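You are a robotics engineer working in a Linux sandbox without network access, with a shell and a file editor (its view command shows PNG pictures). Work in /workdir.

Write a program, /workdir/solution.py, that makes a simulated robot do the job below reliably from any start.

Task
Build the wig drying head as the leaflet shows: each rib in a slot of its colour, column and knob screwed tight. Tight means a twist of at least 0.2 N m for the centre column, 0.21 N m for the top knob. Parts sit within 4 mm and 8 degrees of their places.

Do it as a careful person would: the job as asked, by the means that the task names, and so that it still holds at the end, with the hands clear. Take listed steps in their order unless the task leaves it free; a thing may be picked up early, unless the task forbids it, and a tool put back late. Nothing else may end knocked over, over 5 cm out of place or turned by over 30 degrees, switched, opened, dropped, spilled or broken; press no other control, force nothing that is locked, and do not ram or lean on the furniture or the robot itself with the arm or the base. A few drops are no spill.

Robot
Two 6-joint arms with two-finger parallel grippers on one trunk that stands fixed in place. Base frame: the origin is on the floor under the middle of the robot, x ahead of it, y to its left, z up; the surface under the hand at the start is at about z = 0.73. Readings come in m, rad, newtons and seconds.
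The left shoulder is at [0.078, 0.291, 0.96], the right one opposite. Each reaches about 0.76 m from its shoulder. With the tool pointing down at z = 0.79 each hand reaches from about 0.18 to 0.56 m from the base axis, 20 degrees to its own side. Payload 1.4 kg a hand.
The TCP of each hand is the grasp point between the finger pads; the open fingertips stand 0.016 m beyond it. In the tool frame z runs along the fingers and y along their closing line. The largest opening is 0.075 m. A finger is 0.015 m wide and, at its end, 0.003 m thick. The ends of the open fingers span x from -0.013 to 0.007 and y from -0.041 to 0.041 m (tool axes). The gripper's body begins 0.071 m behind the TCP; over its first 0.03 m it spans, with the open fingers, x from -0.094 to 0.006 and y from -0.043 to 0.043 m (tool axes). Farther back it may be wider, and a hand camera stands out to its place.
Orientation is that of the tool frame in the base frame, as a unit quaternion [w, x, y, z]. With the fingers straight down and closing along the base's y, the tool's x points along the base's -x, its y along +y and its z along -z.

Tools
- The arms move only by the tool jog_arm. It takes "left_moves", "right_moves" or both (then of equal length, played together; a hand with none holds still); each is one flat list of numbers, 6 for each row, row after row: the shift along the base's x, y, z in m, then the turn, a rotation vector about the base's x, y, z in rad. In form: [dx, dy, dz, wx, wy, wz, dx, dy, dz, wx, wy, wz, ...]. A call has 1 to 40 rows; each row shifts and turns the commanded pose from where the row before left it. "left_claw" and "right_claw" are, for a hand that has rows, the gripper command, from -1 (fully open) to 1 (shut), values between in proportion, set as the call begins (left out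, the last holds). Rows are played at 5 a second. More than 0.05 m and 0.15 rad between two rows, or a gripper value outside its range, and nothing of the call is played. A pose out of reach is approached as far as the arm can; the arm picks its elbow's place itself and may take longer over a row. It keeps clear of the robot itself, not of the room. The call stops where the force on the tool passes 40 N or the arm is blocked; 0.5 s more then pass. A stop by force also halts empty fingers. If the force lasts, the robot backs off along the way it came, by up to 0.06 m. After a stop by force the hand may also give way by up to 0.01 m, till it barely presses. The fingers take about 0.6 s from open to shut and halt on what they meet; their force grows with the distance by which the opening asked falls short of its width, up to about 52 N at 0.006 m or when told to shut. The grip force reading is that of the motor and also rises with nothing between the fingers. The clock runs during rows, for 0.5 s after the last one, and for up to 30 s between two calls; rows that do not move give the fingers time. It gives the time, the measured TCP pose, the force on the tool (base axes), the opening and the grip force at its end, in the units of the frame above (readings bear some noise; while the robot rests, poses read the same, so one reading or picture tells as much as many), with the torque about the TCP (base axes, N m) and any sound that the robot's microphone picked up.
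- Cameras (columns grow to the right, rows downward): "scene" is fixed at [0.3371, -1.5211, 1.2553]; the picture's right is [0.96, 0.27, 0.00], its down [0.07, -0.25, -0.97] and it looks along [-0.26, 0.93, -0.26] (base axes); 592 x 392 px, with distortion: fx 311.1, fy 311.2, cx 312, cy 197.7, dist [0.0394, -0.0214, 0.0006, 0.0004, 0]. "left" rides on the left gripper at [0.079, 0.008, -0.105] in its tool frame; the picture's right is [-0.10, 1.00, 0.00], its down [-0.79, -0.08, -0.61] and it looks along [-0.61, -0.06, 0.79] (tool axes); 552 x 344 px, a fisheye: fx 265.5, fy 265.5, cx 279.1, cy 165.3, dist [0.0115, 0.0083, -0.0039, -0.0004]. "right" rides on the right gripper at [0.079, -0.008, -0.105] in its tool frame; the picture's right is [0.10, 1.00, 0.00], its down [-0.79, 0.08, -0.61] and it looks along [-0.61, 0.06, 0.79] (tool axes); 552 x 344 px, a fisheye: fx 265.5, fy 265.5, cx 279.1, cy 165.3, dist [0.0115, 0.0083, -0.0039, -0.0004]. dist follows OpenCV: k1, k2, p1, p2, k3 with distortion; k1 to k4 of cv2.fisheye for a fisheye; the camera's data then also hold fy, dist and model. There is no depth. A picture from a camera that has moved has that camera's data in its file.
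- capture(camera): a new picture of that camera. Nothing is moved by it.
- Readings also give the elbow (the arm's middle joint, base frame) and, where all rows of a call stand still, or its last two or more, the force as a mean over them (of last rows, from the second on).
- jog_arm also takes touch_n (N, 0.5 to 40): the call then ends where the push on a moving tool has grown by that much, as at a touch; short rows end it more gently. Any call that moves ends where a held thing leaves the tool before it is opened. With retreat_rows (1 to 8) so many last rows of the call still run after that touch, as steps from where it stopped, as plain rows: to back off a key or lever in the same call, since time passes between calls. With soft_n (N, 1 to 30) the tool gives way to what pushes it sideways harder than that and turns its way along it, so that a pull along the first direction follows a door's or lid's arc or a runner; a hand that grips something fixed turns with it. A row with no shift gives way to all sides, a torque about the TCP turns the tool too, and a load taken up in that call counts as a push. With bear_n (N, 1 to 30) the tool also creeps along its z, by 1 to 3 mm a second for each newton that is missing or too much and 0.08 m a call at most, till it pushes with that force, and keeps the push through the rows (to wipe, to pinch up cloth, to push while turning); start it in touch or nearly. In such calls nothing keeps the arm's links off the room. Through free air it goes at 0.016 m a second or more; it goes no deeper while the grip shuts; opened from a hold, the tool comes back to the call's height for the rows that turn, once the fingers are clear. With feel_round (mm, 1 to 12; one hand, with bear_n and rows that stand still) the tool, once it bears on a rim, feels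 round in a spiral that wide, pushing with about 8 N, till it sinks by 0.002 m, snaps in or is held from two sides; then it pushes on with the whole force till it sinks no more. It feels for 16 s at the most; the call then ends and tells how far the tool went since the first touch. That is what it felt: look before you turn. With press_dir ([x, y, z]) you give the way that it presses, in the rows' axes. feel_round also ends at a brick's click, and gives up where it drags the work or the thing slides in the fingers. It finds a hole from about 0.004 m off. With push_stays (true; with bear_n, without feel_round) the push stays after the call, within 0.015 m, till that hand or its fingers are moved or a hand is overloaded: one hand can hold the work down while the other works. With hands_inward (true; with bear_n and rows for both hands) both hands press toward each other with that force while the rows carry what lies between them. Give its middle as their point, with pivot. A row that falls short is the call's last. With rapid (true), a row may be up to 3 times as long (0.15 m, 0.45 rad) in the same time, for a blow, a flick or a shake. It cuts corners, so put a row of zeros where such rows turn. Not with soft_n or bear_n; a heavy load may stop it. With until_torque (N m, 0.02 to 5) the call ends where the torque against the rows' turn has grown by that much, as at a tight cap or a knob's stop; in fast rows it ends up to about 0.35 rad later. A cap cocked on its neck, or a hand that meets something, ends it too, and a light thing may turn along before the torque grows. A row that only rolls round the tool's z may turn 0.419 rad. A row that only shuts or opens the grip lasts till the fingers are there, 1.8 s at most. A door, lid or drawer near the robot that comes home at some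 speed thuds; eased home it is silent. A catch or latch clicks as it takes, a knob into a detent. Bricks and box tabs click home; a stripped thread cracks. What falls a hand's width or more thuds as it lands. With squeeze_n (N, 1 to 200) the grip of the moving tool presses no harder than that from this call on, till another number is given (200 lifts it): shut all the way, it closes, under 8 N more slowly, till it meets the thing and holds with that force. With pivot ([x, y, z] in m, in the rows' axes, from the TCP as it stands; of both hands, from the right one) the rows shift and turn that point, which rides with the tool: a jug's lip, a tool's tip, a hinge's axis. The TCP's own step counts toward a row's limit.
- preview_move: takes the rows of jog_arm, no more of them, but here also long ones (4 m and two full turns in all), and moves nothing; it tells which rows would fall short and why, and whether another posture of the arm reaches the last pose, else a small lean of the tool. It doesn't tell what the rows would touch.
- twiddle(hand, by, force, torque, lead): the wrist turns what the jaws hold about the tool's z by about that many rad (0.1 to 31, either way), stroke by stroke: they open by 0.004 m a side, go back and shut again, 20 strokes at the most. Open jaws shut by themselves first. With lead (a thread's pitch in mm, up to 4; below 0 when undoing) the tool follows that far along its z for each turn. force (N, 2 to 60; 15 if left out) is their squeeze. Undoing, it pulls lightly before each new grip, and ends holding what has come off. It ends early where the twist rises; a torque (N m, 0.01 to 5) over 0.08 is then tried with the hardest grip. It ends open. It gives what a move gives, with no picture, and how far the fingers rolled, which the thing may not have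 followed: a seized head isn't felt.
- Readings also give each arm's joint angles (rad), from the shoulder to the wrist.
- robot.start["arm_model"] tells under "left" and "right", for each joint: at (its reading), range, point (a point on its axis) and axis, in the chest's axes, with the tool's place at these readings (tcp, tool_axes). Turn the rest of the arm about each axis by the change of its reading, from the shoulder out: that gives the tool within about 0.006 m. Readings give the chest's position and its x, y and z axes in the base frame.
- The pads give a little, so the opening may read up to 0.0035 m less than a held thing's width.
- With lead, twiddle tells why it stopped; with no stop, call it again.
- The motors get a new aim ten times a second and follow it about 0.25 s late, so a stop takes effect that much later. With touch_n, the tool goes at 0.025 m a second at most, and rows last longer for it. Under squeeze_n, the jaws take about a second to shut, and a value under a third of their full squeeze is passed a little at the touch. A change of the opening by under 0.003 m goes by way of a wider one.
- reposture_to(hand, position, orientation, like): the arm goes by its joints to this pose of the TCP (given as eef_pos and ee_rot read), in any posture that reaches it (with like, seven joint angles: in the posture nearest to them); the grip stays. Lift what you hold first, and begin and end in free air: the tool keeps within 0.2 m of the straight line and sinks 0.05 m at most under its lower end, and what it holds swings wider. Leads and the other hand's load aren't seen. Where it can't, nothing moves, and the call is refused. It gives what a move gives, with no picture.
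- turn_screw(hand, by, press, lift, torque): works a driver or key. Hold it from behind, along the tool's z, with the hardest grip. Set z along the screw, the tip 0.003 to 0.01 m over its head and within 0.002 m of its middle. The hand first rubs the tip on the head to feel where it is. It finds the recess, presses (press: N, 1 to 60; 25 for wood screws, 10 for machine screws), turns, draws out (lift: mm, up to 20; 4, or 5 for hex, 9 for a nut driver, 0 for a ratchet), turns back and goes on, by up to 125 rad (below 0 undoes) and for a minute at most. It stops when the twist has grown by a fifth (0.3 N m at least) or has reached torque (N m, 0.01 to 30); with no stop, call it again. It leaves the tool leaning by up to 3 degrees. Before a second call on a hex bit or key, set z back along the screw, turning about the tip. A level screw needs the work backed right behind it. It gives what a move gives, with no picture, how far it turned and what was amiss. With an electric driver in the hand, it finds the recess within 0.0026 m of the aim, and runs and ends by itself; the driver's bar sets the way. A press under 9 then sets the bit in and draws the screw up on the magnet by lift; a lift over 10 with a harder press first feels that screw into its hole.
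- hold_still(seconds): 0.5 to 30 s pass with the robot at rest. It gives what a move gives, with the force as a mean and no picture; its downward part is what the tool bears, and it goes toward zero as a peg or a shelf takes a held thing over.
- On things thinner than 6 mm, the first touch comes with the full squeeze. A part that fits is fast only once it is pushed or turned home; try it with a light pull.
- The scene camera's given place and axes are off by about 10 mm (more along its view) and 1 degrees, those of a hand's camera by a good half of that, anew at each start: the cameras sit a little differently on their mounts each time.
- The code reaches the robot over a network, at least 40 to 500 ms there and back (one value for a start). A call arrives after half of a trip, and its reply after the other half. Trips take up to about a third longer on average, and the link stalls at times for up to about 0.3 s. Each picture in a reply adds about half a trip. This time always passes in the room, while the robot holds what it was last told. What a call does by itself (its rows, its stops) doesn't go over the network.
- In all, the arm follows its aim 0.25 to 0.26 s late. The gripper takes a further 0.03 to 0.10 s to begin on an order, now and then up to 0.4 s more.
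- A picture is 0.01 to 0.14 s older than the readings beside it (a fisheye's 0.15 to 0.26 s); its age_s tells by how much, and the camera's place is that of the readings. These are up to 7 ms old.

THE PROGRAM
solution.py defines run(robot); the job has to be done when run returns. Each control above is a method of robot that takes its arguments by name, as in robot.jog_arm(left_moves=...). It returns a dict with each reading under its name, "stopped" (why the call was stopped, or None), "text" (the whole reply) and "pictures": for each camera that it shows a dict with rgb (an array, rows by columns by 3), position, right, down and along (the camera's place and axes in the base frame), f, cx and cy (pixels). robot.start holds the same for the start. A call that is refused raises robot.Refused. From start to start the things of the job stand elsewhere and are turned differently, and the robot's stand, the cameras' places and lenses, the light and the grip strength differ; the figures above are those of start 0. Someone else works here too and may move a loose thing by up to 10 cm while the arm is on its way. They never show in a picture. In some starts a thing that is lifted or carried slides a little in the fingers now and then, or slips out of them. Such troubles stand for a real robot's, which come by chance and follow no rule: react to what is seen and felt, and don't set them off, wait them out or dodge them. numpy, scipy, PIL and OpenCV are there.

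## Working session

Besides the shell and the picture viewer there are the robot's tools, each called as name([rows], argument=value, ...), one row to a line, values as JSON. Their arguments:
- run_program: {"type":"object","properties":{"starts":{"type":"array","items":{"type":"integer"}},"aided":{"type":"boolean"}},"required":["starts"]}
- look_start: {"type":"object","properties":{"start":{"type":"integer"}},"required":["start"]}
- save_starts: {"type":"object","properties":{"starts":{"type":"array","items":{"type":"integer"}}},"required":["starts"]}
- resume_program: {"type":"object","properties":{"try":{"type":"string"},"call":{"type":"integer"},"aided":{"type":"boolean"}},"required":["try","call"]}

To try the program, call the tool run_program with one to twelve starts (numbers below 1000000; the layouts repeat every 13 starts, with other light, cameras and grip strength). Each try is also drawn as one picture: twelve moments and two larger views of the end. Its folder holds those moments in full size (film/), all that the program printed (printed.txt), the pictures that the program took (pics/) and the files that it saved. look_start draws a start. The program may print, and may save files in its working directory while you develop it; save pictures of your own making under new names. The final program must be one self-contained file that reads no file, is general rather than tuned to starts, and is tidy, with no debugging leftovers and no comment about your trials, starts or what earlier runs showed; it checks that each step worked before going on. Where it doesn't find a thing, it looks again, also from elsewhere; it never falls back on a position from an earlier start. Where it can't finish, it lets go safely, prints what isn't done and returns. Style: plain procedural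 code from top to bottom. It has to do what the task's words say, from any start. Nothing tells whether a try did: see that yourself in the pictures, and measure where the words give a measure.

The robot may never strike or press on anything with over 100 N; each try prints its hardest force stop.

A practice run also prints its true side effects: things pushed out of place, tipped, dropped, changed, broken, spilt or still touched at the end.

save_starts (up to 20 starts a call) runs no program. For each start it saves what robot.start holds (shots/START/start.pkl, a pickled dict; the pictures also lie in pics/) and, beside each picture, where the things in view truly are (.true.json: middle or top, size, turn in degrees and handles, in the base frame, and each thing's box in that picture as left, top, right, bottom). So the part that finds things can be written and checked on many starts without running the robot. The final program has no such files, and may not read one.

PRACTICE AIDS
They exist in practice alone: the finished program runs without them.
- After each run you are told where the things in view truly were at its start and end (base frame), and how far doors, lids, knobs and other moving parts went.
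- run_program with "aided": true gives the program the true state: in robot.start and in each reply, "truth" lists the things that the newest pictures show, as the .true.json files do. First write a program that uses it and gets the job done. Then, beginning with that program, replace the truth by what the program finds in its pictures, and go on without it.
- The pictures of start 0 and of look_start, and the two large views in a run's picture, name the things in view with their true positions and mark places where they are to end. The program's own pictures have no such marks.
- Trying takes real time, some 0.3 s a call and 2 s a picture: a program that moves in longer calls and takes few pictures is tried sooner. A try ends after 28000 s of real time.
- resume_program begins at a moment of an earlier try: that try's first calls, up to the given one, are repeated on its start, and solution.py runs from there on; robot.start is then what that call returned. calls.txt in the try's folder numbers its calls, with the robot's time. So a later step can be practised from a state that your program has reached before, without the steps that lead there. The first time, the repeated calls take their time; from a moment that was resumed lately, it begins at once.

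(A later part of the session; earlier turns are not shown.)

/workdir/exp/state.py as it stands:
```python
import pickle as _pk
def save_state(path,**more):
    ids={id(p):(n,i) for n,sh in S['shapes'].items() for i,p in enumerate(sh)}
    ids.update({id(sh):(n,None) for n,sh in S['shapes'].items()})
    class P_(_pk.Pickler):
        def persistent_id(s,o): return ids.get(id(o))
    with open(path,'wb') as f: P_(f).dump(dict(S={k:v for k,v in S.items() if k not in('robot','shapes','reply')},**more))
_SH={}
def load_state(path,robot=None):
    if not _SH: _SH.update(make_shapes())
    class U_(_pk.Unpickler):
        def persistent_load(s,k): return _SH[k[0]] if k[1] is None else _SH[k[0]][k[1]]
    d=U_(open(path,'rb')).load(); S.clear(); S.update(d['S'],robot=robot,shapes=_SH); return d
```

run_program(starts=[2001,2002,2003,2004,2005,2006,2007,2008,2009,2010,2011,2012], aided=false)

```text
start 2001: the program ran to its end; ended at 987 s after 669 calls; force stops 0; side effects: none; picture: runs/042_start2001/film.png
truly, at the start (base frame, m): iron foot middle [0.471, 0.046, 0.786], turned -61.0 degrees; drip dish middle [0.254, 0.166, 0.739], turned -84.0 degrees; neck sleeve middle [0.203, 0.28, 0.75], turned -56.0 degrees; slotted hub middle [0.481, -0.171, 0.743], turned -55.0 degrees; narrow rib middle [0.366, 0.315, 0.8], turned 46.0 degrees; medium rib middle [0.305, 0.381, 0.8], turned 46.0 degrees; wide rib middle [0.341, 0.354, 0.8], turned 46.0 degrees; medium rib middle [0.402, 0.287, 0.8], turned 46.0 degrees; narrow rib middle [0.641, -0.111, 0.8], turned 19.0 degrees; medium rib middle [0.631, -0.067, 0.8], turned 19.0 degrees; wide rib middle [0.68, -0.193, 0.8], turned 19.0 degrees; medium rib middle [0.661, -0.152, 0.8], turned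 19.0 degrees; crown ring middle [0.702, -0.321, 0.736], turned -90.0 degrees; centre column middle [0.514, -0.342, 0.791], turned -39.0 degrees; top knob middle [0.215, 0.45, 0.739], turned -21.0 degrees; rib holder middle [0.356, 0.336, 0.739], turned -44.0 degrees
truly, at the end (base frame, m): iron foot middle [0.313, 0.039, 0.786], turned -71.0 degrees; drip dish middle [0.313, 0.038, 0.755], turned -170.0 degrees; slotted hub middle [0.313, 0.039, 0.817], turned -72.0 degrees; narrow rib middle [0.328, -0.005, 0.868], turned -71.0 degrees; medium rib middle [0.29, -0.006, 0.868], turned -117.0 degrees; wide rib middle [0.366, 0.057, 0.868], turned 18.0 degrees; medium rib middle [0.359, 0.016, 0.868], turned -27.0 degrees; narrow rib middle [0.299, 0.083, 0.868], turned 108.0 degrees; medium rib middle [0.336, 0.084, 0.868], turned 63.0 degrees; wide rib middle [0.26, 0.022, 0.868], turned -162.0 degrees; medium rib middle [0.268, 0.062, 0.868], turned 153.0 degrees; crown ring middle [0.314, 0.04, 0.935], turned 0.0 degrees; centre column middle [0.313, 0.039, 0.891], turned 45.0 degrees; top knob middle [0.313, 0.039, 0.95], turned 50.0 degrees; rib holder middle [0.356, 0.336, 0.739], turned -44.0 degrees
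the foot is not where it was
the column is tight: 0.31 N m
the purple is not where it was
the knob is tight: 0.34 N m
the head is built

start 2002: the program ran to its end; ended at 1204 s after 716 calls; force stops 0; side effects: none; picture: runs/042_start2002/film.png
truly, at the start (base frame, m): iron foot middle [0.476, 0.07, 0.786], turned -19.0 degrees; drip dish middle [0.254, 0.158, 0.739], turned -55.0 degrees; neck sleeve middle [0.234, 0.305, 0.75], turned -81.0 degrees; slotted hub middle [0.471, -0.155, 0.743], turned -39.0 degrees; narrow rib middle [0.359, 0.293, 0.8], turned 20.0 degrees; medium rib middle [0.332, 0.379, 0.8], turned 20.0 degrees; wide rib middle [0.352, 0.339, 0.8], turned 20.0 degrees; medium rib middle [0.379, 0.252, 0.8], turned 20.0 degrees; narrow rib middle [0.721, -0.094, 0.8], turned 43.0 degrees; medium rib middle [0.693, -0.058, 0.8], turned 43.0 degrees; wide rib middle [0.789, -0.153, 0.8], turned 43.0 degrees; medium rib middle [0.755, -0.124, 0.8], turned 43.0 degrees; crown ring middle [0.66, -0.273, 0.736], turned -22.0 degrees; centre column middle [0.519, -0.297, 0.791], turned -68.0 degrees; top knob middle [0.177, 0.419, 0.739], turned -21.0 degrees; rib holder middle [0.358, 0.317, 0.739], turned -70.0 degrees
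truly, at the end (base frame, m): iron foot middle [0.321, 0.034, 0.786], turned -24.0 degrees; drip dish middle [0.321, 0.035, 0.755], turned 56.0 degrees; slotted hub middle [0.321, 0.034, 0.817], turned -26.0 degrees; narrow rib middle [0.363, 0.013, 0.868], turned -26.0 degrees; medium rib middle [0.337, -0.014, 0.868], turned -71.0 degrees; wide rib middle [0.296, -0.016, 0.868], turned -117.0 degrees; medium rib middle [0.37, 0.05, 0.868], turned 19.0 degrees; narrow rib middle [0.28, 0.054, 0.868], turned 153.0 degrees; medium rib middle [0.273, 0.017, 0.868], turned -162.0 degrees; wide rib middle [0.346, 0.083, 0.868], turned 64.0 degrees; medium rib middle [0.305, 0.081, 0.868], turned 109.0 degrees; crown ring middle [0.321, 0.034, 0.935], turned 26.0 degrees; centre column middle [0.321, 0.034, 0.891], turned 1.0 degrees; top knob middle [0.321, 0.034, 0.95], turned 53.0 degrees; rib holder middle [0.358, 0.317, 0.739], turned -70.0 degrees
the left arm would meet the robot
the column is tight: 0.31 N m
the pink does not go in
the knob is tight: 0.32 N m
the head is built

start 2003: the program ran to its end; ended at 1086 s after 635 calls; force stops 0; side effects: none; picture: runs/042_start2003/film.png
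truly, at the start (base frame, m): iron foot middle [0.47, 0.065, 0.786], turned -55.0 degrees; drip dish middle [0.254, 0.158, 0.739], turned -55.0 degrees; neck sleeve middle [0.222, 0.279, 0.75], turned -91.0 degrees; slotted hub middle [0.474, -0.155, 0.743], turned -52.0 degrees; narrow rib middle [0.405, 0.355, 0.8], turned 15.0 degrees; medium rib middle [0.387, 0.443, 0.8], turned 15.0 degrees; wide rib middle [0.404, 0.401, 0.8], turned 15.0 degrees; medium rib middle [0.422, 0.313, 0.8], turned 15.0 degrees; narrow rib middle [0.674, -0.104, 0.8], turned 36.0 degrees; medium rib middle [0.651, -0.064, 0.8], turned 36.0 degrees; wide rib middle [0.735, -0.17, 0.8], turned 36.0 degrees; medium rib middle [0.705, -0.137, 0.8], turned 36.0 degrees; crown ring middle [0.675, -0.329, 0.736], turned -25.0 degrees; centre column middle [0.533, -0.342, 0.791], turned -38.0 degrees; top knob middle [0.219, 0.353, 0.739], turned -38.0 degrees; rib holder middle [0.407, 0.379, 0.739], turned -75.0 degrees
truly, at the end (base frame, m): iron foot middle [0.324, 0.039, 0.786], turned -70.0 degrees; drip dish middle [0.323, 0.04, 0.755], turned -155.0 degrees; slotted hub middle [0.324, 0.039, 0.817], turned -73.0 degrees; narrow rib middle [0.337, -0.005, 0.868], turned -72.0 degrees; medium rib middle [0.369, 0.015, 0.868], turned -28.0 degrees; wide rib middle [0.377, 0.056, 0.868], turned 17.0 degrees; medium rib middle [0.3, -0.007, 0.868], turned -118.0 degrees; narrow rib middle [0.31, 0.082, 0.868], turned 107.0 degrees; medium rib middle [0.347, 0.084, 0.868], turned 62.0 degrees; wide rib middle [0.271, 0.022, 0.868], turned -163.0 degrees; medium rib middle [0.279, 0.062, 0.868], turned 152.0 degrees; crown ring middle [0.325, 0.039, 0.935], turned 24.0 degrees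; centre column middle [0.324, 0.039, 0.891], turned 15.0 degrees; top knob middle [0.324, 0.039, 0.95], turned 47.0 degrees; rib holder middle [0.407, 0.379, 0.739], turned -75.0 degrees
the column is tight: 0.31 N m
the knob is tight: 0.34 N m
the head is built

start 2004: the program ran to its end; ended at 1145 s after 614 calls; force stops 0; side effects: none; picture: runs/042_start2004/film.png
truly, at the start (base frame, m): iron foot middle [0.483, 0.034, 0.786], turned -93.0 degrees; drip dish middle [0.254, 0.158, 0.739], turned -55.0 degrees; neck sleeve middle [0.2, 0.288, 0.75], turned -57.0 degrees; slotted hub middle [0.473, -0.158, 0.743], turned -56.0 degrees; narrow rib middle [0.365, 0.289, 0.8], turned 27.0 degrees; medium rib middle [0.329, 0.372, 0.8], turned 27.0 degrees; wide rib middle [0.353, 0.334, 0.8], turned 27.0 degrees; medium rib middle [0.389, 0.251, 0.8], turned 27.0 degrees; narrow rib middle [0.653, -0.11, 0.8], turned 42.0 degrees; medium rib middle [0.626, -0.073, 0.8], turned 42.0 degrees; wide rib middle [0.721, -0.17, 0.8], turned 42.0 degrees; medium rib middle [0.687, -0.14, 0.8], turned 42.0 degrees; crown ring middle [0.714, -0.309, 0.736], turned -24.0 degrees; centre column middle [0.542, -0.311, 0.791], turned -22.0 degrees; top knob middle [0.273, 0.465, 0.739], turned -85.0 degrees; rib holder middle [0.362, 0.313, 0.739], turned -63.0 degrees
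truly, at the end (base frame, m): iron foot middle [0.326, 0.034, 0.786], turned -114.0 degrees; drip dish middle [0.326, 0.035, 0.755], turned 40.0 degrees; slotted hub middle [0.326, 0.034, 0.817], turned -118.0 degrees; narrow rib middle [0.305, -0.007, 0.868], turned -117.0 degrees; medium rib middle [0.341, -0.015, 0.868], turned -73.0 degrees; wide rib middle [0.375, 0.008, 0.868], turned -28.0 degrees; medium rib middle [0.374, 0.049, 0.868], turned 17.0 degrees; narrow rib middle [0.347, 0.074, 0.868], turned 63.0 degrees; medium rib middle [0.277, 0.019, 0.868], turned -163.0 degrees; wide rib middle [0.277, 0.06, 0.868], turned 152.0 degrees; medium rib middle [0.311, 0.082, 0.868], turned 108.0 degrees; crown ring middle [0.326, 0.035, 0.935], turned 66.0 degrees; centre column middle [0.326, 0.034, 0.891], turned 30.0 degrees; top knob middle [0.326, 0.034, 0.95], turned 115.0 degrees; rib holder middle [0.362, 0.313, 0.739], turned -63.0 degrees
the column is tight: 0.32 N m
the knob is tight: 0.31 N m
the head is built

start 2005: the program ran to its end; ended at 1063 s after 658 calls; force stops 1, the hardest at 40 N; side effects: none; picture: runs/042_start2005/film.png
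truly, at the start (base frame, m): iron foot middle [0.47, 0.065, 0.786], turned -55.0 degrees; drip dish middle [0.254, 0.158, 0.739], turned -55.0 degrees; neck sleeve middle [0.279, 0.298, 0.75], turned -91.0 degrees; slotted hub middle [0.497, -0.158, 0.743], turned -67.0 degrees; narrow rib middle [0.395, 0.33, 0.8], turned 5.0 degrees; medium rib middle [0.391, 0.421, 0.8], turned 5.0 degrees; wide rib middle [0.4, 0.376, 0.8], turned 5.0 degrees; medium rib middle [0.404, 0.286, 0.8], turned 5.0 degrees; narrow rib middle [0.693, -0.122, 0.8], turned 47.0 degrees; medium rib middle [0.663, -0.088, 0.8], turned 47.0 degrees; wide rib middle [0.766, -0.176, 0.8], turned 47.0 degrees; medium rib middle [0.73, -0.149, 0.8], turned 47.0 degrees; crown ring middle [0.603, -0.322, 0.736], turned -51.0 degrees; centre column middle [0.507, -0.323, 0.791], turned -80.0 degrees; top knob middle [0.257, 0.357, 0.739], turned -33.0 degrees; rib holder middle [0.401, 0.354, 0.739], turned -85.0 degrees
truly, at the end (base frame, m): iron foot middle [0.326, 0.038, 0.786], turned -69.0 degrees; drip dish middle [0.325, 0.038, 0.755], turned 129.0 degrees; neck sleeve middle [0.326, 0.039, 0.784], turned -1.0 degrees; slotted hub middle [0.326, 0.038, 0.817], turned -70.0 degrees; narrow rib middle [0.342, -0.005, 0.868], turned -70.0 degrees; medium rib middle [0.372, 0.016, 0.868], turned -26.0 degrees; wide rib middle [0.379, 0.057, 0.868], turned 19.0 degrees; medium rib middle [0.304, -0.007, 0.868], turned -116.0 degrees; narrow rib middle [0.311, 0.081, 0.868], turned 109.0 degrees; medium rib middle [0.347, 0.084, 0.868], turned 65.0 degrees; wide rib middle [0.274, 0.019, 0.868], turned -161.0 degrees; medium rib middle [0.28, 0.06, 0.868], turned 155.0 degrees; crown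 ring middle [0.327, 0.039, 0.935], turned -5.0 degrees; centre column middle [0.326, 0.038, 0.891], turned -26.0 degrees; top knob middle [0.326, 0.038, 0.95], turned -160.0 degrees; rib holder middle [0.4, 0.354, 0.739], turned -85.0 degrees
the column is tight: 0.32 N m
the left hand was stopped: stopped in row 20 (left hand): the force on the tool passed its limit at 40 N (the readings are from after the stop); the commanded pose is now the measured one
the purple is not where it was
the knob is tight: 0.32 N m
the head is built

start 2006: the program ran to its end; ended at 1122 s after 698 calls; force stops 0; side effects: none; picture: runs/042_start2006/film.png
truly, at the start (base frame, m): iron foot middle [0.47, 0.065, 0.786], turned -55.0 degrees; drip dish middle [0.254, 0.158, 0.739], turned -55.0 degrees; neck sleeve middle [0.254, 0.333, 0.75], turned -79.0 degrees; slotted hub middle [0.494, -0.153, 0.743], turned -80.0 degrees; narrow rib middle [0.368, 0.333, 0.8], turned 14.0 degrees; medium rib middle [0.351, 0.422, 0.8], turned 14.0 degrees; wide rib middle [0.367, 0.379, 0.8], turned 14.0 degrees; medium rib middle [0.384, 0.291, 0.8], turned 14.0 degrees; narrow rib middle [0.701, -0.089, 0.8], turned 17.0 degrees; medium rib middle [0.692, -0.045, 0.8], turned 17.0 degrees; wide rib middle [0.737, -0.172, 0.8], turned 17.0 degrees; medium rib middle [0.719, -0.131, 0.8], turned 17.0 degrees; crown ring middle [0.636, -0.301, 0.736], turned -73.0 degrees; centre column middle [0.506, -0.274, 0.791], turned -20.0 degrees; top knob middle [0.223, 0.397, 0.739], turned -20.0 degrees; rib holder middle [0.37, 0.357, 0.739], turned -76.0 degrees
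truly, at the end (base frame, m): iron foot middle [0.324, 0.043, 0.786], turned -67.0 degrees; drip dish middle [0.323, 0.042, 0.755], turned -166.0 degrees; neck sleeve middle [0.324, 0.044, 0.784], turned 14.0 degrees; slotted hub middle [0.324, 0.042, 0.817], turned -69.0 degrees; narrow rib middle [0.34, 0.0, 0.868], turned -69.0 degrees; medium rib middle [0.37, 0.022, 0.868], turned -24.0 degrees; wide rib middle [0.376, 0.062, 0.868], turned 21.0 degrees; medium rib middle [0.303, -0.004, 0.868], turned -115.0 degrees; narrow rib middle [0.308, 0.085, 0.868], turned 111.0 degrees; medium rib middle [0.278, 0.063, 0.868], turned 155.0 degrees; wide rib middle [0.272, 0.023, 0.868], turned -159.0 degrees; medium rib middle [0.345, 0.089, 0.868], turned 66.0 degrees; crown ring middle [0.324, 0.043, 0.935], turned -28.0 degrees; centre column middle [0.324, 0.042, 0.891], turned 37.0 degrees; top knob middle [0.324, 0.042, 0.95], turned 69.0 degrees; rib holder middle [0.37, 0.357, 0.739], turned -76.0 degrees
the column does not go in
the column is tight: 0.32 N m
the knob is tight: 0.31 N m
the head is built

start 2007: the program ran to its end; ended at 1065 s after 653 calls; force stops 0; side effects: none; picture: runs/042_start2007/film.png
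truly, at the start (base frame, m): iron foot middle [0.474, 0.033, 0.786], turned -73.0 degrees; drip dish middle [0.254, 0.158, 0.739], turned -55.0 degrees; neck sleeve middle [0.247, 0.286, 0.75], turned -45.0 degrees; slotted hub middle [0.481, -0.171, 0.743], turned -55.0 degrees; narrow rib middle [0.373, 0.326, 0.8], turned 9.0 degrees; medium rib middle [0.364, 0.416, 0.8], turned 9.0 degrees; wide rib middle [0.376, 0.372, 0.8], turned 9.0 degrees; medium rib middle [0.385, 0.282, 0.8], turned 9.0 degrees; narrow rib middle [0.687, -0.088, 0.8], turned 16.0 degrees; medium rib middle [0.679, -0.044, 0.8], turned 16.0 degrees; wide rib middle [0.721, -0.172, 0.8], turned 16.0 degrees; medium rib middle [0.704, -0.13, 0.8], turned 16.0 degrees; crown ring middle [0.648, -0.334, 0.736], turned -70.0 degrees; centre column middle [0.506, -0.3, 0.791], turned -46.0 degrees; top knob middle [0.223, 0.408, 0.739], turned -30.0 degrees; rib holder middle [0.377, 0.349, 0.739], turned -81.0 degrees
truly, at the end (base frame, m): iron foot middle [0.322, 0.044, 0.786], turned -68.0 degrees; drip dish middle [0.322, 0.042, 0.755], turned -78.0 degrees; neck sleeve middle [0.321, 0.044, 0.784], turned 35.0 degrees; slotted hub middle [0.322, 0.043, 0.817], turned -71.0 degrees; narrow rib middle [0.337, 0.0, 0.868], turned -71.0 degrees; medium rib middle [0.3, -0.002, 0.868], turned -115.0 degrees; wide rib middle [0.374, 0.062, 0.868], turned 19.0 degrees; medium rib middle [0.367, 0.022, 0.868], turned -26.0 degrees; narrow rib middle [0.307, 0.087, 0.868], turned 109.0 degrees; medium rib middle [0.276, 0.065, 0.868], turned 154.0 degrees; wide rib middle [0.269, 0.025, 0.868], turned -161.0 degrees; medium rib middle [0.344, 0.09, 0.868], turned 64.0 degrees; crown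 ring middle [0.322, 0.043, 0.935], turned -34.0 degrees; centre column middle [0.322, 0.044, 0.891], turned 7.0 degrees; top knob middle [0.322, 0.044, 0.95], turned -158.0 degrees; rib holder middle [0.377, 0.349, 0.739], turned -81.0 degrees
the foot is not where it was
the column is tight: 0.34 N m
seen out of place: purple
the knob is tight: 0.34 N m
the head is built

start 2008: the program ran to its end; ended at 1033 s after 636 calls; force stops 0; side effects: none; picture: runs/042_start2008/film.png
truly, at the start (base frame, m): iron foot middle [0.457, 0.05, 0.786], turned -90.0 degrees; drip dish middle [0.254, 0.158, 0.739], turned -55.0 degrees; neck sleeve middle [0.232, 0.325, 0.75], turned -22.0 degrees; slotted hub middle [0.474, -0.139, 0.743], turned -91.0 degrees; narrow rib middle [0.418, 0.256, 0.8], turned 68.0 degrees; medium rib middle [0.337, 0.294, 0.8], turned 68.0 degrees; wide rib middle [0.38, 0.282, 0.8], turned 68.0 degrees; medium rib middle [0.462, 0.244, 0.8], turned 68.0 degrees; narrow rib middle [0.702, -0.096, 0.8], turned 14.0 degrees; medium rib middle [0.696, -0.051, 0.8], turned 14.0 degrees; wide rib middle [0.734, -0.181, 0.8], turned 14.0 degrees; medium rib middle [0.718, -0.138, 0.8], turned 14.0 degrees; crown ring middle [0.682, -0.328, 0.736], turned -21.0 degrees; centre column middle [0.544, -0.334, 0.791], turned -69.0 degrees; top knob middle [0.264, 0.423, 0.739], turned -55.0 degrees; rib holder middle [0.4, 0.272, 0.739], turned -22.0 degrees
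truly, at the end (base frame, m): iron foot middle [0.31, 0.026, 0.786], turned -73.0 degrees; drip dish middle [0.31, 0.026, 0.755], turned -124.0 degrees; slotted hub middle [0.31, 0.026, 0.817], turned -75.0 degrees; narrow rib middle [0.322, -0.018, 0.868], turned -75.0 degrees; medium rib middle [0.354, 0.001, 0.868], turned -29.0 degrees; wide rib middle [0.364, 0.041, 0.868], turned 16.0 degrees; medium rib middle [0.285, -0.018, 0.868], turned -121.0 degrees; narrow rib middle [0.298, 0.071, 0.868], turned 105.0 degrees; medium rib middle [0.335, 0.07, 0.868], turned 60.0 degrees; wide rib middle [0.256, 0.012, 0.868], turned -166.0 degrees; medium rib middle [0.266, 0.052, 0.868], turned 150.0 degrees; crown ring middle [0.31, 0.027, 0.935], turned 20.0 degrees; centre column middle [0.31, 0.026, 0.891], turned -2.0 degrees; top knob middle [0.31, 0.026, 0.95], turned 161.0 degrees; rib holder middle [0.4, 0.272, 0.739], turned -22.0 degrees
the column is tight: 0.31 N m
the knob is tight: 0.35 N m
the head is built

start 2009: the program ran to its end; ended at 118 s after 108 calls; force stops 0; side effects: none; picture: runs/042_start2009/film.png
truly, at the start (base frame, m): iron foot middle [0.47, 0.065, 0.786], turned -55.0 degrees; drip dish middle [0.254, 0.158, 0.739], turned -55.0 degrees; neck sleeve middle [0.235, 0.344, 0.75], turned -20.0 degrees; slotted hub middle [0.48, -0.16, 0.743], turned -55.0 degrees; narrow rib middle [0.412, 0.28, 0.8], turned 64.0 degrees; medium rib middle [0.333, 0.324, 0.8], turned 64.0 degrees; wide rib middle [0.376, 0.309, 0.8], turned 64.0 degrees; medium rib middle [0.454, 0.264, 0.8], turned 64.0 degrees; narrow rib middle [0.669, -0.119, 0.8], turned 34.0 degrees; medium rib middle [0.648, -0.079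, 0.8], turned 34.0 degrees; wide rib middle [0.728, -0.188, 0.8], turned 34.0 degrees; medium rib middle [0.699, -0.153, 0.8], turned 34.0 degrees; crown ring middle [0.637, -0.344, 0.736], turned -63.0 degrees; centre column middle [0.549, -0.32, 0.791], turned -67.0 degrees; top knob middle [0.297, 0.431, 0.739], turned -86.0 degrees; rib holder middle [0.395, 0.297, 0.739], turned -26.0 degrees
truly, at the end (base frame, m): iron foot middle [0.548, 0.034, 0.786], turned -55.0 degrees; drip dish middle [0.357, 0.128, 0.739], turned -107.0 degrees; neck sleeve middle [0.235, 0.344, 0.75], turned -20.0 degrees; slotted hub middle [0.48, -0.16, 0.743], turned -55.0 degrees; narrow rib middle [0.412, 0.28, 0.8], turned 64.0 degrees; medium rib middle [0.333, 0.324, 0.8], turned 64.0 degrees; wide rib middle [0.376, 0.309, 0.8], turned 64.0 degrees; medium rib middle [0.454, 0.264, 0.8], turned 64.0 degrees; narrow rib middle [0.669, -0.119, 0.8], turned 34.0 degrees; medium rib middle [0.648, -0.079, 0.8], turned 34.0 degrees; wide rib middle [0.728, -0.188, 0.8], turned 34.0 degrees; medium rib middle [0.699, -0.153, 0.8], turned 34.0 degrees; crown ring middle [0.637, -0.344, 0.736], turned -63.0 degrees; centre column middle [0.549, -0.32, 0.791], turned -67.0 degrees; top knob middle [0.297, 0.431, 0.739], turned -86.0 degrees; rib holder middle [0.395, 0.297, 0.739], turned -26.0 degrees
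the foot is not where it was
no room to start the dish
no room to start the dish
no room to start the dish
no room to start the dish
no room to start the dish
no room to start the dish
no room to start the dish
not done: dish, foot, sleeve, hub, column, screw column, rib, rib, rib, rib, rib, rib, rib, rib, rib check, crown, knob, screw knob, last check

start 2010: the program ran to its end; ended at 998 s after 650 calls; force stops 0; side effects: none; picture: runs/042_start2010/film.png
truly, at the start (base frame, m): iron foot middle [0.47, 0.065, 0.786], turned -55.0 degrees; drip dish middle [0.254, 0.158, 0.739], turned -55.0 degrees; neck sleeve middle [0.181, 0.249, 0.75], turned -37.0 degrees; slotted hub middle [0.488, -0.155, 0.743], turned -57.0 degrees; narrow rib middle [0.336, 0.334, 0.8], turned 7.0 degrees; medium rib middle [0.331, 0.424, 0.8], turned 7.0 degrees; wide rib middle [0.341, 0.38, 0.8], turned 7.0 degrees; medium rib middle [0.346, 0.29, 0.8], turned 7.0 degrees; narrow rib middle [0.685, -0.114, 0.8], turned 45.0 degrees; medium rib middle [0.656, -0.079, 0.8], turned 45.0 degrees; wide rib middle [0.756, -0.17, 0.8], turned 45.0 degrees; medium rib middle [0.72, -0.142, 0.8], turned 45.0 degrees; crown ring middle [0.655, -0.298, 0.736], turned -88.0 degrees; centre column middle [0.523, -0.34, 0.791], turned -51.0 degrees; top knob middle [0.23, 0.466, 0.739], turned -70.0 degrees; rib holder middle [0.341, 0.358, 0.739], turned -83.0 degrees
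truly, at the end (base frame, m): iron foot middle [0.326, 0.045, 0.786], turned -69.0 degrees; drip dish middle [0.326, 0.046, 0.755], turned 40.0 degrees; slotted hub middle [0.326, 0.045, 0.817], turned -71.0 degrees; narrow rib middle [0.342, 0.002, 0.868], turned -71.0 degrees; medium rib middle [0.304, 0.0, 0.868], turned -117.0 degrees; wide rib middle [0.379, 0.064, 0.868], turned 19.0 degrees; medium rib middle [0.372, 0.023, 0.868], turned -25.0 degrees; narrow rib middle [0.312, 0.088, 0.868], turned 109.0 degrees; medium rib middle [0.348, 0.091, 0.868], turned 64.0 degrees; wide rib middle [0.274, 0.027, 0.868], turned -161.0 degrees; medium rib middle [0.281, 0.067, 0.868], turned 154.0 degrees; crown ring middle [0.327, 0.046, 0.935], turned -43.0 degrees; centre column middle [0.326, 0.045, 0.891], turned 17.0 degrees; top knob middle [0.326, 0.045, 0.95], turned 20.0 degrees; rib holder middle [0.341, 0.357, 0.739], turned -83.0 degrees
the column is tight: 0.32 N m
the yellow is not where it was
the knob is tight: 0.32 N m
the head is built

start 2011: the program ran to its end; ended at 992 s after 617 calls; force stops 0; side effects: none; picture: runs/042_start2011/film.png
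truly, at the start (base frame, m): iron foot middle [0.47, 0.065, 0.786], turned -55.0 degrees; drip dish middle [0.254, 0.158, 0.739], turned -55.0 degrees; neck sleeve middle [0.252, 0.342, 0.75], turned -27.0 degrees; slotted hub middle [0.481, -0.171, 0.743], turned -55.0 degrees; narrow rib middle [0.35, 0.315, 0.8], turned 3.0 degrees; medium rib middle [0.351, 0.406, 0.8], turned 3.0 degrees; wide rib middle [0.358, 0.361, 0.8], turned 3.0 degrees; medium rib middle [0.357, 0.271, 0.8], turned 3.0 degrees; narrow rib middle [0.664, -0.11, 0.8], turned 58.0 degrees; medium rib middle [0.629, -0.082, 0.8], turned 58.0 degrees; wide rib middle [0.746, -0.149, 0.8], turned 58.0 degrees; medium rib middle [0.705, -0.129, 0.8], turned 58.0 degrees; crown ring middle [0.726, -0.301, 0.736], turned -61.0 degrees; centre column middle [0.523, -0.32, 0.791], turned -47.0 degrees; top knob middle [0.193, 0.327, 0.739], turned -45.0 degrees; rib holder middle [0.357, 0.338, 0.739], turned -87.0 degrees
truly, at the end (base frame, m): iron foot middle [0.316, 0.04, 0.786], turned -69.0 degrees; drip dish middle [0.315, 0.039, 0.755], turned -168.0 degrees; slotted hub middle [0.316, 0.04, 0.817], turned -72.0 degrees; narrow rib middle [0.33, -0.005, 0.868], turned -72.0 degrees; medium rib middle [0.293, -0.006, 0.868], turned -118.0 degrees; wide rib middle [0.369, 0.057, 0.868], turned 19.0 degrees; medium rib middle [0.361, 0.017, 0.868], turned -27.0 degrees; narrow rib middle [0.302, 0.083, 0.868], turned 108.0 degrees; medium rib middle [0.339, 0.085, 0.868], turned 63.0 degrees; wide rib middle [0.263, 0.022, 0.868], turned -162.0 degrees; medium rib middle [0.27, 0.062, 0.868], turned 153.0 degrees; crown ring middle [0.317, 0.04, 0.935], turned 25.0 degrees; centre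 column middle [0.316, 0.04, 0.891], turned 20.0 degrees; top knob middle [0.316, 0.04, 0.95], turned -178.0 degrees; rib holder middle [0.357, 0.338, 0.739], turned -87.0 degrees
the column is tight: 0.34 N m
the knob is tight: 0.32 N m
the head is built

start 2012: the program ran to its end; ended at 515 s after 369 calls; force stops 0; side effects: none; picture: runs/042_start2012/film.png
truly, at the start (base frame, m): iron foot middle [0.453, 0.036, 0.786], turned -83.0 degrees; drip dish middle [0.252, 0.173, 0.739], turned -58.0 degrees; neck sleeve middle [0.25, 0.314, 0.75], turned -83.0 degrees; slotted hub middle [0.481, -0.171, 0.743], turned -55.0 degrees; narrow rib middle [0.401, 0.302, 0.8], turned 30.0 degrees; medium rib middle [0.36, 0.383, 0.8], turned 30.0 degrees; wide rib middle [0.387, 0.346, 0.8], turned 30.0 degrees; medium rib middle [0.428, 0.266, 0.8], turned 30.0 degrees; narrow rib middle [0.664, -0.126, 0.8], turned 2.0 degrees; medium rib middle [0.668, -0.081, 0.8], turned 2.0 degrees; wide rib middle [0.676, -0.216, 0.8], turned 2.0 degrees; medium rib middle [0.67, -0.171, 0.8], turned 2.0 degrees; crown ring middle [0.67, -0.338, 0.736], turned -34.0 degrees; centre column middle [0.511, -0.334, 0.791], turned -36.0 degrees; top knob middle [0.248, 0.416, 0.739], turned -53.0 degrees; rib holder middle [0.397, 0.326, 0.739], turned -60.0 degrees
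truly, at the end (base frame, m): iron foot middle [0.327, 0.037, 0.786], turned -70.0 degrees; drip dish middle [0.328, 0.036, 0.755], turned -116.0 degrees; neck sleeve middle [0.327, 0.038, 0.784], turned -5.0 degrees; slotted hub middle [0.327, 0.037, 0.817], turned -71.0 degrees; narrow rib middle [0.401, 0.302, 0.8], turned 30.0 degrees; medium rib middle [0.36, 0.383, 0.8], turned 30.0 degrees; wide rib middle [0.387, 0.346, 0.8], turned 30.0 degrees; medium rib middle [0.428, 0.266, 0.8], turned 30.0 degrees; narrow rib middle [0.312, 0.08, 0.868], turned 109.0 degrees; medium rib middle [0.282, 0.059, 0.868], turned 155.0 degrees; wide rib middle [0.502, -0.203, 0.732], turned 4.0 degrees; medium rib middle [0.349, 0.082, 0.868], turned 64.0 degrees; crown ring middle [0.67, -0.338, 0.736], turned -34.0 degrees; centre column middle [0.327, 0.037, 0.891], turned 19.0 degrees; top knob middle [0.248, 0.416, 0.739], turned -53.0 degrees; rib holder middle [0.397, 0.326, 0.739], turned -60.0 degrees
the dish has slipped from the fingers
the column is tight: 0.32 N m
the pink cannot be mounted as it is held
no way to take the pink to its place
no way to take the pink to its place
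no way to take the pink to its place
no way to take the pink to its place
no way to take the pink to its place
no way to take the pink to its place
no way to take the pink to its place
not done: rib, rib, rib, rib, rib, rib check, crown, knob, screw knob, last check
```

```bash
cd /workdir; ls runs/042_start2009 runs/042_start2009/pics | head -60; tail -30 runs/042_start2009/calls.txt | cut -c1-220; df -h . | tail -1
```

```text
runs/042_start2009:
calls.txt
film
film.png
pics
printed.txt
solution.py

runs/042_start2009/pics:
000_left.json
000_left.png
000_right.json
000_right.png
000_scene.json
000_scene.png
003_left.json
003_left.png
006_left.json
006_left.png
010_right.json
010_right.png
014_right.json
014_right.png
017_left.json
017_left.png
021_right.json
021_right.png
024_right.json
024_right.png
028_left.json
028_left.png
031_right.json
031_right.png
035_left.json
035_left.png
038_left.json
038_left.png
042_right.json
042_right.png
045_right.json
045_right.png
049_left.json
049_left.png
052_left.json
052_left.png
056_left.json
056_left.png
059_left.json
059_left.png
063_left.json
063_left.png
066_left.json
066_left.png
070_right.json
070_right.png
073_left.json
073_left.png
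075_left.json
075_left.png
088_right.json
79 83.5 s preview_move
80 85.1 s jog_arm
81 85.2 s capture
82 86.1 s preview_move
83 87.9 s jog_arm
84 88.0 s capture
85 88.6 s preview_move
86 89.8 s jog_arm
87 90.0 s capture
88 90.4 s preview_move
89 92.7 s jog_arm
90 92.8 s capture
91 93.3 s preview_move
92 94.9 s jog_arm
93 95.0 s capture
94 98.8 s preview_move
95 100.0 s preview_move
96 101.2 s preview_move
97 101.4 s preview_move
98 104.8 s jog_arm
99 105.0 s preview_move
100 108.9 s jog_arm
101 110.5 s jog_arm
102 111.3 s jog_arm
103 112.4 s jog_arm
104 113.6 s jog_arm
105 113.8 s preview_move
106 117.0 s jog_arm
107 117.2 s preview_move
108 118.2 s jog_arm
/dev/vda        252G   11G   71G  14% /
```

View /workdir/runs/042_start2009/film.png

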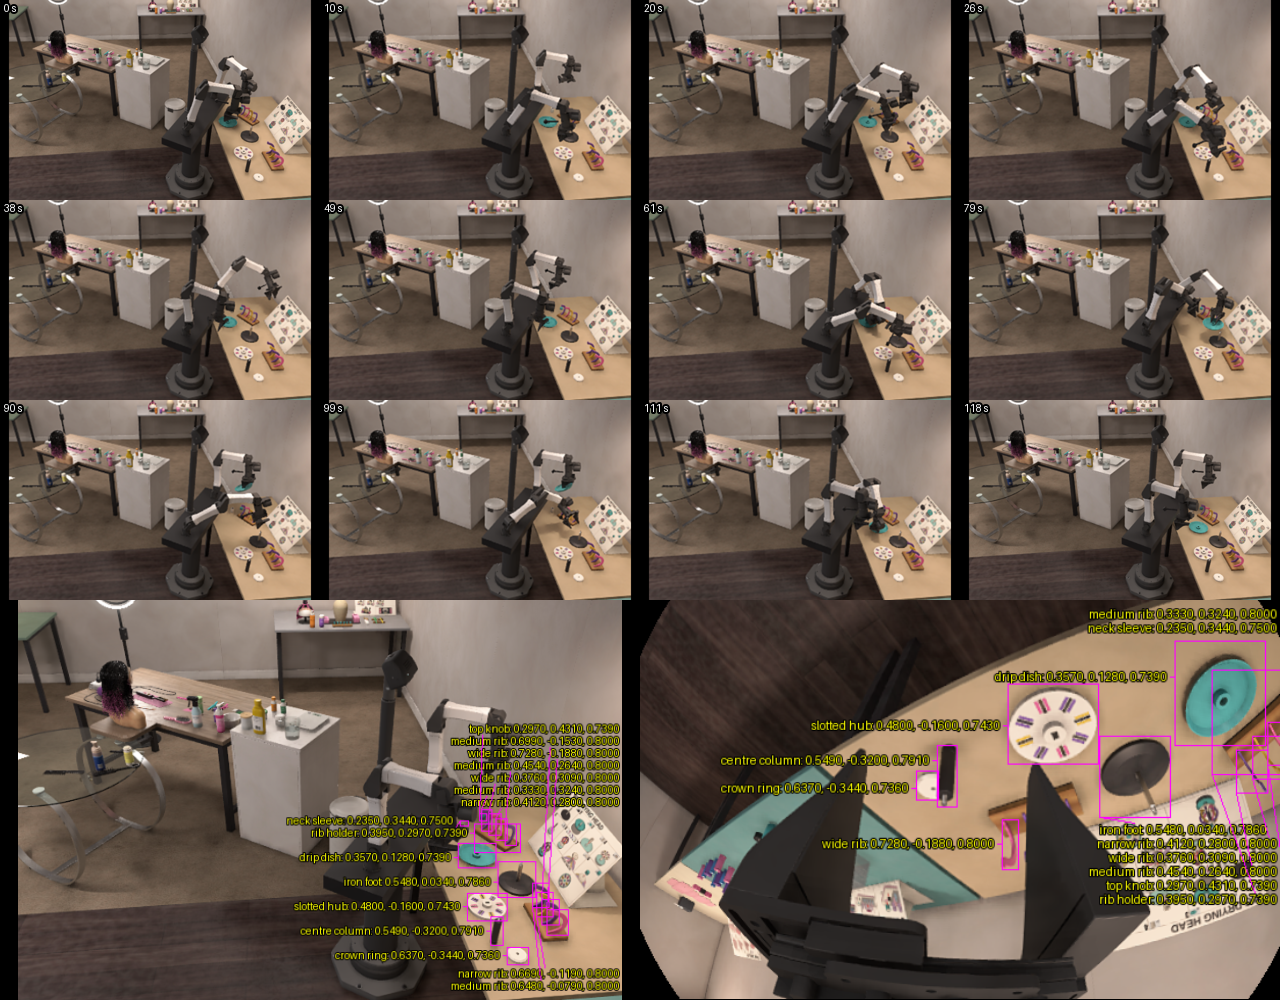

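```bash
cd /workdir && cat fake.py
```

```text
"""planner test: kinematic fake robot, perfect knowledge"""
exec(open("/workdir/dev.py").read())
import traceback
class Fake:
    class Refused(Exception): pass
    def __init__(s,start): s.start=start; s.clock=0; s.calls=0; s.looks=0; s.open={h:.075 for h in HANDS}; s.width=None
    def preview_move(s,**k): assert len(list(k.values())[0])<=240; return {'text':'ok'}
    def jog_arm(s,**k):
        s.calls+=1; r={'stopped':None,'text':''}
        for h in HANDS:
            a=S['arm'][h]; q=a['q']
            if h+'_moves' in k:
                rows=np.reshape(k[h+'_moves'],(-1,6)); s.clock+=len(rows)*.2+.8
                m=3 if k.get('rapid') else 1; assert norm(rows[:,:3],axis=1).max()<=.05*m and norm(rows[:,3:],axis=1).max()<=.15*m
                q=a['goal']
            if h+'_claw' in k:
                s.open[h]=(1-k[h+'_claw'])/2*OPEN or s.width-.001
            T=chain(h,q[None])[0][0]; x,y,z,w=Rotation.from_matrix(T[:3,:3]).as_quat()
            s.turns=getattr(s,'turns',0)+(k.get('squeeze_n',200)<200 and h=='left'); r[h+'_torque']=[0,0,.5*(s.turns>10)]
            r.update({h+'_joint angles':np.insert(q,2,0),h+'_eef_pos':T[:3,3],h+'_ee_rot':[w,x,y,z],h+'_opening':s.open[h]})
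        return r
def look(hand):
    S['robot'].looks+=1
    for t in S['things']: t['support']=1
    S['P']=S['P']*.3
    return dict(blind_view(hand),edges=[dict(node=t,weight=np.ones(1),support=1) for t in S['things']])
def read_post(v):
    f=the('foot'); f['shape']=[f['shape'][0],S['shapes']['post'][0],f['shape'][2]]; f['read']=True
def post_score(v,f,yaw,s): return .4*(yaw==0)
_fw=find_way
def find_way(*a):
    t=time.time(); w=_fw(*a)
    if time.time()-t>1.5 or len(w)>3: print('      way %.1f s'%(time.time()-t),len(w))
    return w
_ci=close_in
def close_in(hand,thing,grip,width):
    S['robot'].width=width; T=pose(thing)@grip; q=joints_for(hand,T)
    print('   take',hand[0],thing['name'],'at',(grip[:3,3]*1e3).round(),'pitch %.0f head %.0f'%(np.degrees(np.arccos(-T[2,2])),np.degrees(np.arctan2(T[1,2]-T[1,0],T[0,2]-T[0,0]))),T[:3,3],'room',q[1],flush=True)
    _ci(hand,thing,grip,width)
_ls=longest_stroke
def longest_stroke(t,o):
    r=_ls(t,o); S['robot'].width=o-.022; S['robot'].turns=0; print('   stroke',r[0],r[1][[0,-1]],r[2]); return r
_ti=thread_in
def thread_in(hand,thing,seat):
    base=the(MOUNTS[thing['name']].base); print('   ways',len(ways_in(hand,thing,seat)))
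    T=over_seat(thing,seat,0); q=joints_for(hand,T); o=pose(S['camera'][OTHER[hand]])[:3,3]-pose(thing)[:3,3]
    print('   put ',hand[0],'slot %.0f'%yaw_of(pose(base)@seat),'pitch %.0f head %.0f'%(np.degrees(np.arccos(-T[2,2])),np.degrees(np.arctan2(T[1,2]-T[1,0],T[0,2]-T[0,0]))),'room',q[1],'gaps',clearance(hand,q[0],load=np.zeros((0,3)),fine=True)[0]*1e3,'eye',o*1e3,flush=True)
    _ti(hand,thing,seat)
_ca=caught
def caught(h):
    low=pose(S['tool'][h]); _ca(h); glide(h,[low]); return True
def setup(k):
    s=pickle.load(open(f'shots/{k}/start.pkl','rb')); R=Fake(s); wake(R); tr=truth_of(k)
    add_=[(n,T) for n,T in tr if n not in BULGE and n!='holder']
    if not any(n=='knob' for n,_ in add_): add_.append(('knob',level(.18,.42,TABLE)))
    if not any(n=='sleeve' for n,_ in add_): add_.append(('sleeve',level(.22,.30,TABLE)))
    for n,T in add_:
        t=new_thing(n,S['table'],inv(pose(S['table']))@T,[1,1,0],[0,0,1]); t.update(proof=[0,0],known=True); S['things'].append(t)
    for side in (1,-1):
        ribs=[(n,T) for n,T in tr if n in BULGE and T[1,3]*side>.1*side]
        assert len(ribs)==4,(k,side,len(ribs))
        H=level(*np.mean([T[:2,3] for _,T in ribs],0),TABLE,yaw_of(ribs[0][1]))@level(.004)
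        h=new_thing('holder',S['table'],inv(pose(S['table']))@H,[1,1,0],[0,0,1]); h.update(proof=[0,0],read=True,known=True); S['things'].append(h)
        S['things']+=[new_thing(n,h,inv(H)@T,.4,1) for n,T in ribs]
    return R
def prebuilt(yaw=None):
    f=the('foot'); read_post(None)
    bearing = np.degrees(np.arctan2(*(WORKPLACE - S["arm"]["left"]["base"][:2])[::-1])); y=yaw_of(pose(f)); y+=(bearing - y) % 45 - 22.5
    f['place']=level(*WORKPLACE,0,y if yaw is None else yaw)
    for n in ('dish','sleeve','hub','column'): attach(the(n),f,free_seats(n)[0],1,1); the(n)['seated']=True
    for h in HANDS: S['arm'][h].update(dict.fromkeys(('q','aim','goal'),reachable(h, pointing([.3, .32 * (1 if h=='left' else -1), 1.04], 0, 10))[0]))
if __name__=='__main__':
  for k in map(int,sys.argv[1:]):
    R=setup(k); t0=time.time(); PRE=os.environ.get('PRE')
    if PRE: prebuilt()
    try:
        for st in STEPS[6 if PRE else 0:]:
            t1=time.time(); c=R.clock; do(st); print(k,st,'cpu %.1f sim %.0f'%(time.time()-t1,R.clock-c),flush=True)
    except Trouble as e: print('TROUBLE',k,st,e); print(''.join(traceback.format_tb(e.__traceback__)[-4:]))
    print('total',k,'cpu %.0f sim %.0f calls %d looks %d'%(time.time()-t0,R.clock,R.calls,R.looks))
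```

View /workdir/runs/042_start2012/film.png

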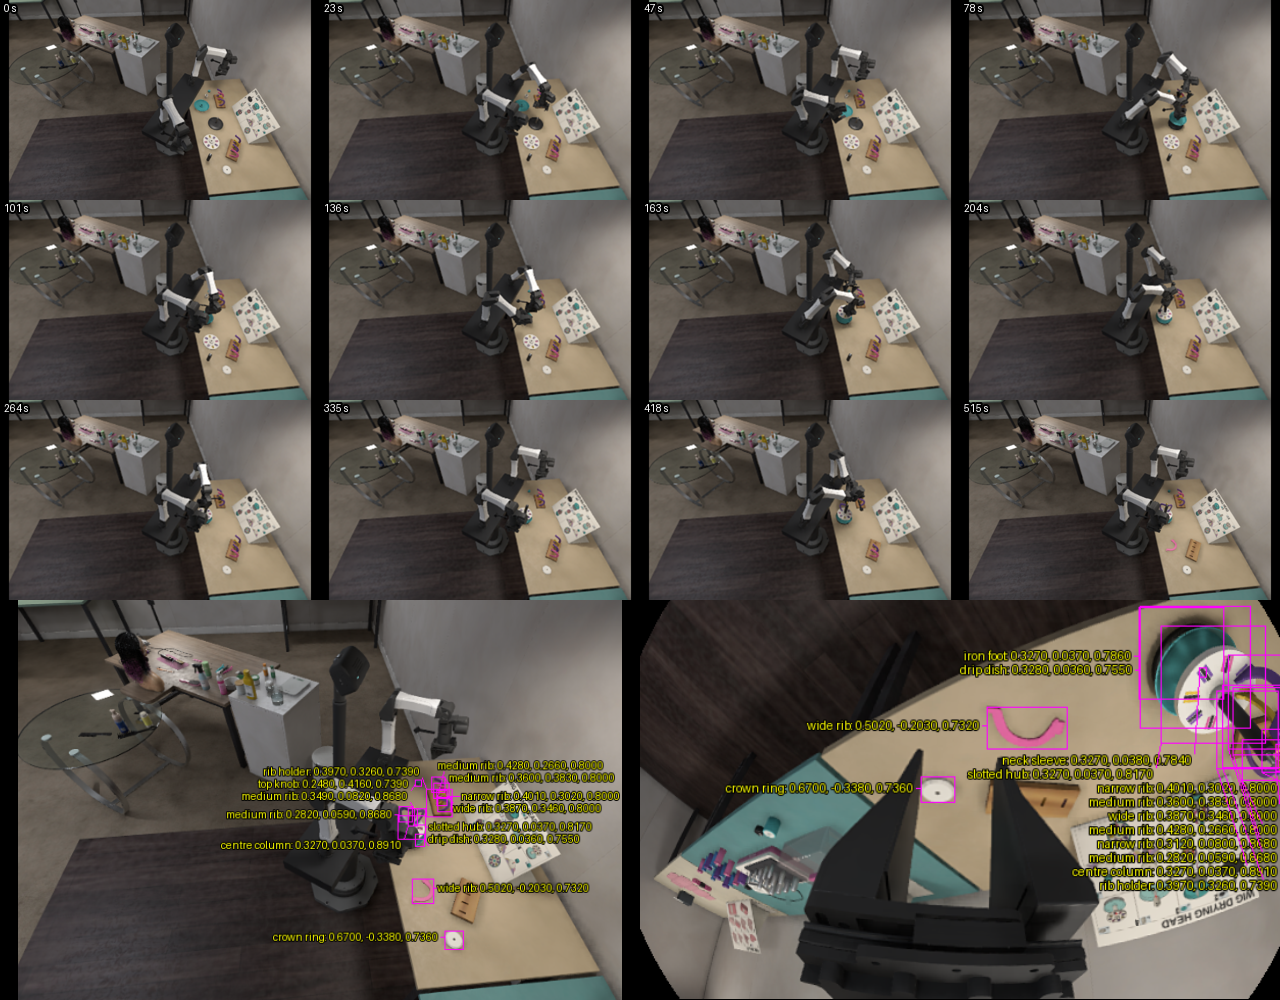

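```bash
cd /workdir && tail -32 runs/042_start2012/calls.txt | cut -c1-220 | tr '\n' ';'; ls runs/042_start2012/pics | grep png | tail -8; cat mont.py | head -20; cat dev.py
```

```text
338 466.2 s capture;339 467.7 s jog_arm;340 467.7 s capture;341 468.0 s capture;342 475.7 s jog_arm;343 476.5 s jog_arm;344 476.5 s capture;345 477.5 s jog_arm;346 478.4 s jog_arm;347 479.6 s jog_arm;348 479.7 s capture;349 480.6 s preview_move;350 485.5 s jog_arm;351 485.6 s capture;352 486.7 s jog_arm;353 486.8 s capture;354 487.9 s jog_arm;355 488.6 s jog_arm;356 489.4 s jog_arm;357 490.4 s jog_arm;358 491.2 s jog_arm;359 492.3 s jog_arm;360 496.8 s preview_move;361 500.4 s jog_arm;362 502.1 s jog_arm;363 502.9 s jog_arm;364 503.9 s jog_arm;365 505.2 s jog_arm;366 505.3 s preview_move;367 509.1 s jog_arm;368 509.4 s preview_move;369 515.1 s jog_arm;378_right.png
379_left.png
381_right.png
382_left.png
385_right.png
389_right.png
392_right.png
394_right.png
import sys,pickle,cv2,numpy as np
# mont.py run scale cols tags...
L=pickle.load(open(sys.argv[1]+'/log.pkl','rb')); sc=float(sys.argv[2]); cols=int(sys.argv[3]); tags=sys.argv[4:]
ims=[]
for k,(t,r) in enumerate(L):
    if (t in tags or str(k) in tags or tags==['all']) and r.get('pictures'):
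        for c,p in r['pictures'].items():
            im=p['rgb'][:,:,::-1]
            if c!='scene': im=im[::-1,::-1]
            im=cv2.resize(im,None,fx=sc,fy=sc,interpolation=cv2.INTER_CUBIC)
            cv2.putText(im,f'{k} {t} {c}',(5,18),0,0.6,(0,255,255),2); ims.append(im)
h=max(i.shape[0] for i in ims); w=max(i.shape[1] for i in ims)
rows=(len(ims)+cols-1)//cols
c=np.zeros((rows*h,cols*w,3),np.uint8)
for k,i in enumerate(ims):
    c[(k//cols)*h:(k//cols)*h+i.shape[0],(k%cols)*w:(k%cols)*w+i.shape[1]]=i
cv2.imwrite('v/a.png',c)
"""offline helpers: exec the sources into this namespace"""
import glob, pickle, json, time, sys, os
os.environ.setdefault('OMP_NUM_THREADS','1'); os.environ.setdefault('OPENBLAS_NUM_THREADS','1')
for _f in sorted(glob.glob('/workdir/src/[a-y]_*.py')):
    exec(compile(open(_f).read(), _f, 'exec'))
np.set_printoptions(precision=2, suppress=True, linewidth=170)
NAMES={'iron foot':'foot','drip dish':'dish','neck sleeve':'sleeve','slotted hub':'hub','centre column':'column','crown ring':'crown','top knob':'knob','narrow rib':'yellow','medium rib':'purple','wide rib':'pink','rib holder':'holder'}
def truth_pose(t):
    n=NAMES[t['name']]; T=level(*t['centre'][:2],t['foot_top_z'][0],t['yaw']+(90 if n=='holder' else 0))
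    if n in BULGE: T=T@level((-BULGE[n]/2-1.45)*MM)
    return n,T
def truth_of(start):
    best=[]
    for f in glob.glob(f'/workdir/shots/{start}/pics/*.true.json'):
        for t in json.load(open(f))['things']:
            if not any(b['name']==t['name'] and b['centre']==t['centre'] for b in best): best.append(t)
    return [truth_pose(t) for t in best]
class Stub:
    class Refused(Exception): pass
    def __init__(s,start): s.start=start
def draw(rgb,view,edges=None,scale=2,text='',flip=True):
    im=cv2.resize(np.ascontiguousarray(rgb[:,:,::-1]),None,fx=scale,fy=scale,interpolation=cv2.INTER_CUBIC)
    im=(255*(im/255.)**.75).astype(np.uint8)
    if edges is None:
        solids=obstacles_to_sight()
        edges=[outline(view,t,t['shape'],solids) for t in S['things']]+[outline(view,S['tool'][view['hand']],gripper_shape(S['arm'][view['hand']]['opening'])[0],solids[:1])]
    labels=[]
    for e in edges:
        if not len(e['P']): continue
        uv=project(view,put(pose(e['node']),e['P']))
        ok=(np.abs(e['miss'])<1)&(e['good']>.3) if 'miss' in e else np.ones(len(uv),bool)
        for p,o in zip((uv+.5)*scale-.5,ok):
            cv2.circle(im,(int(p[0]*16),int(p[1]*16)),12,(0,255,0) if o else (0,0,255),-1,cv2.LINE_AA,4)
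        s=e['node'].get('support')
        if s is not None: labels.append((uv.mean(0)*scale,'%s %.2f'%(e['node'].get('name','')[:4],s)))
    if flip: im=np.ascontiguousarray(im[::-1,::-1])
    for p,l in labels:
        if flip: p=np.array(im.shape[1::-1])-p
        cv2.putText(im,l,(int(p[0])-20,int(p[1])),0,.4,(255,255,0),1,cv2.LINE_AA)
    cv2.putText(im,text,(5,16),0,.55,(0,255,255),1,cv2.LINE_AA)
    return im
def tile(ims,cols,path='/workdir/v/a.png'):
    h=max(i.shape[0] for i in ims); w=max(i.shape[1] for i in ims)
    c=np.zeros(((len(ims)+cols-1)//cols*h,cols*w,3),np.uint8)
    for k,i in enumerate(ims): c[(k//cols)*h:(k//cols)*h+i.shape[0],(k%cols)*w:(k%cols)*w+i.shape[1]]=i
    cv2.imwrite(path,c)
def take(reply):
    for h in HANDS:
        if h+'_joint angles' in reply:
            q=np.array(reply[h+'_joint angles'])[JOINTS]
            if np.abs(q-S['arm'][h]['q']).max()>.003: doubt(S['tool'][h],1.5,.25,add=True)
            S['arm'][h].update(q=q,opening=reply[h+'_opening'])
def add_truth(items,shift=3,turn=2):
    for n,T in items:
        t=new_node(S['table'],inv(pose(S['table']))@T,[shift,shift,0],[0,0,turn],name=n,shape=S['shapes'][n]); S['things'].append(t)
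exec(open('/workdir/exp/state.py').read())
class Replay:
    def __init__(s,pic): s.pic=pic
    def capture(s,camera): return {'pictures':{camera:s.pic}}
def rundir(r): return glob.glob('/workdir/runs/%03d_*'%int(str(r).split('_')[0])+(str(r).split('_')[1] if '_' in str(r) else ''))[0]
def looks_of(r): return sorted(int(f[-7:-4]) if f[-8]=='_' else int(f[-8:-4]) for f in glob.glob(rundir(r)+'/pic_*.pkl'))
def load_look(r,n):
    pic,tr=pickle.load(open(rundir(r)+'/pic_%03d.pkl'%n,'rb')); d=load_state(rundir(r)+'/look_%03d.pkl'%n,Replay(pic)); return d['hand'],pic,tr
```

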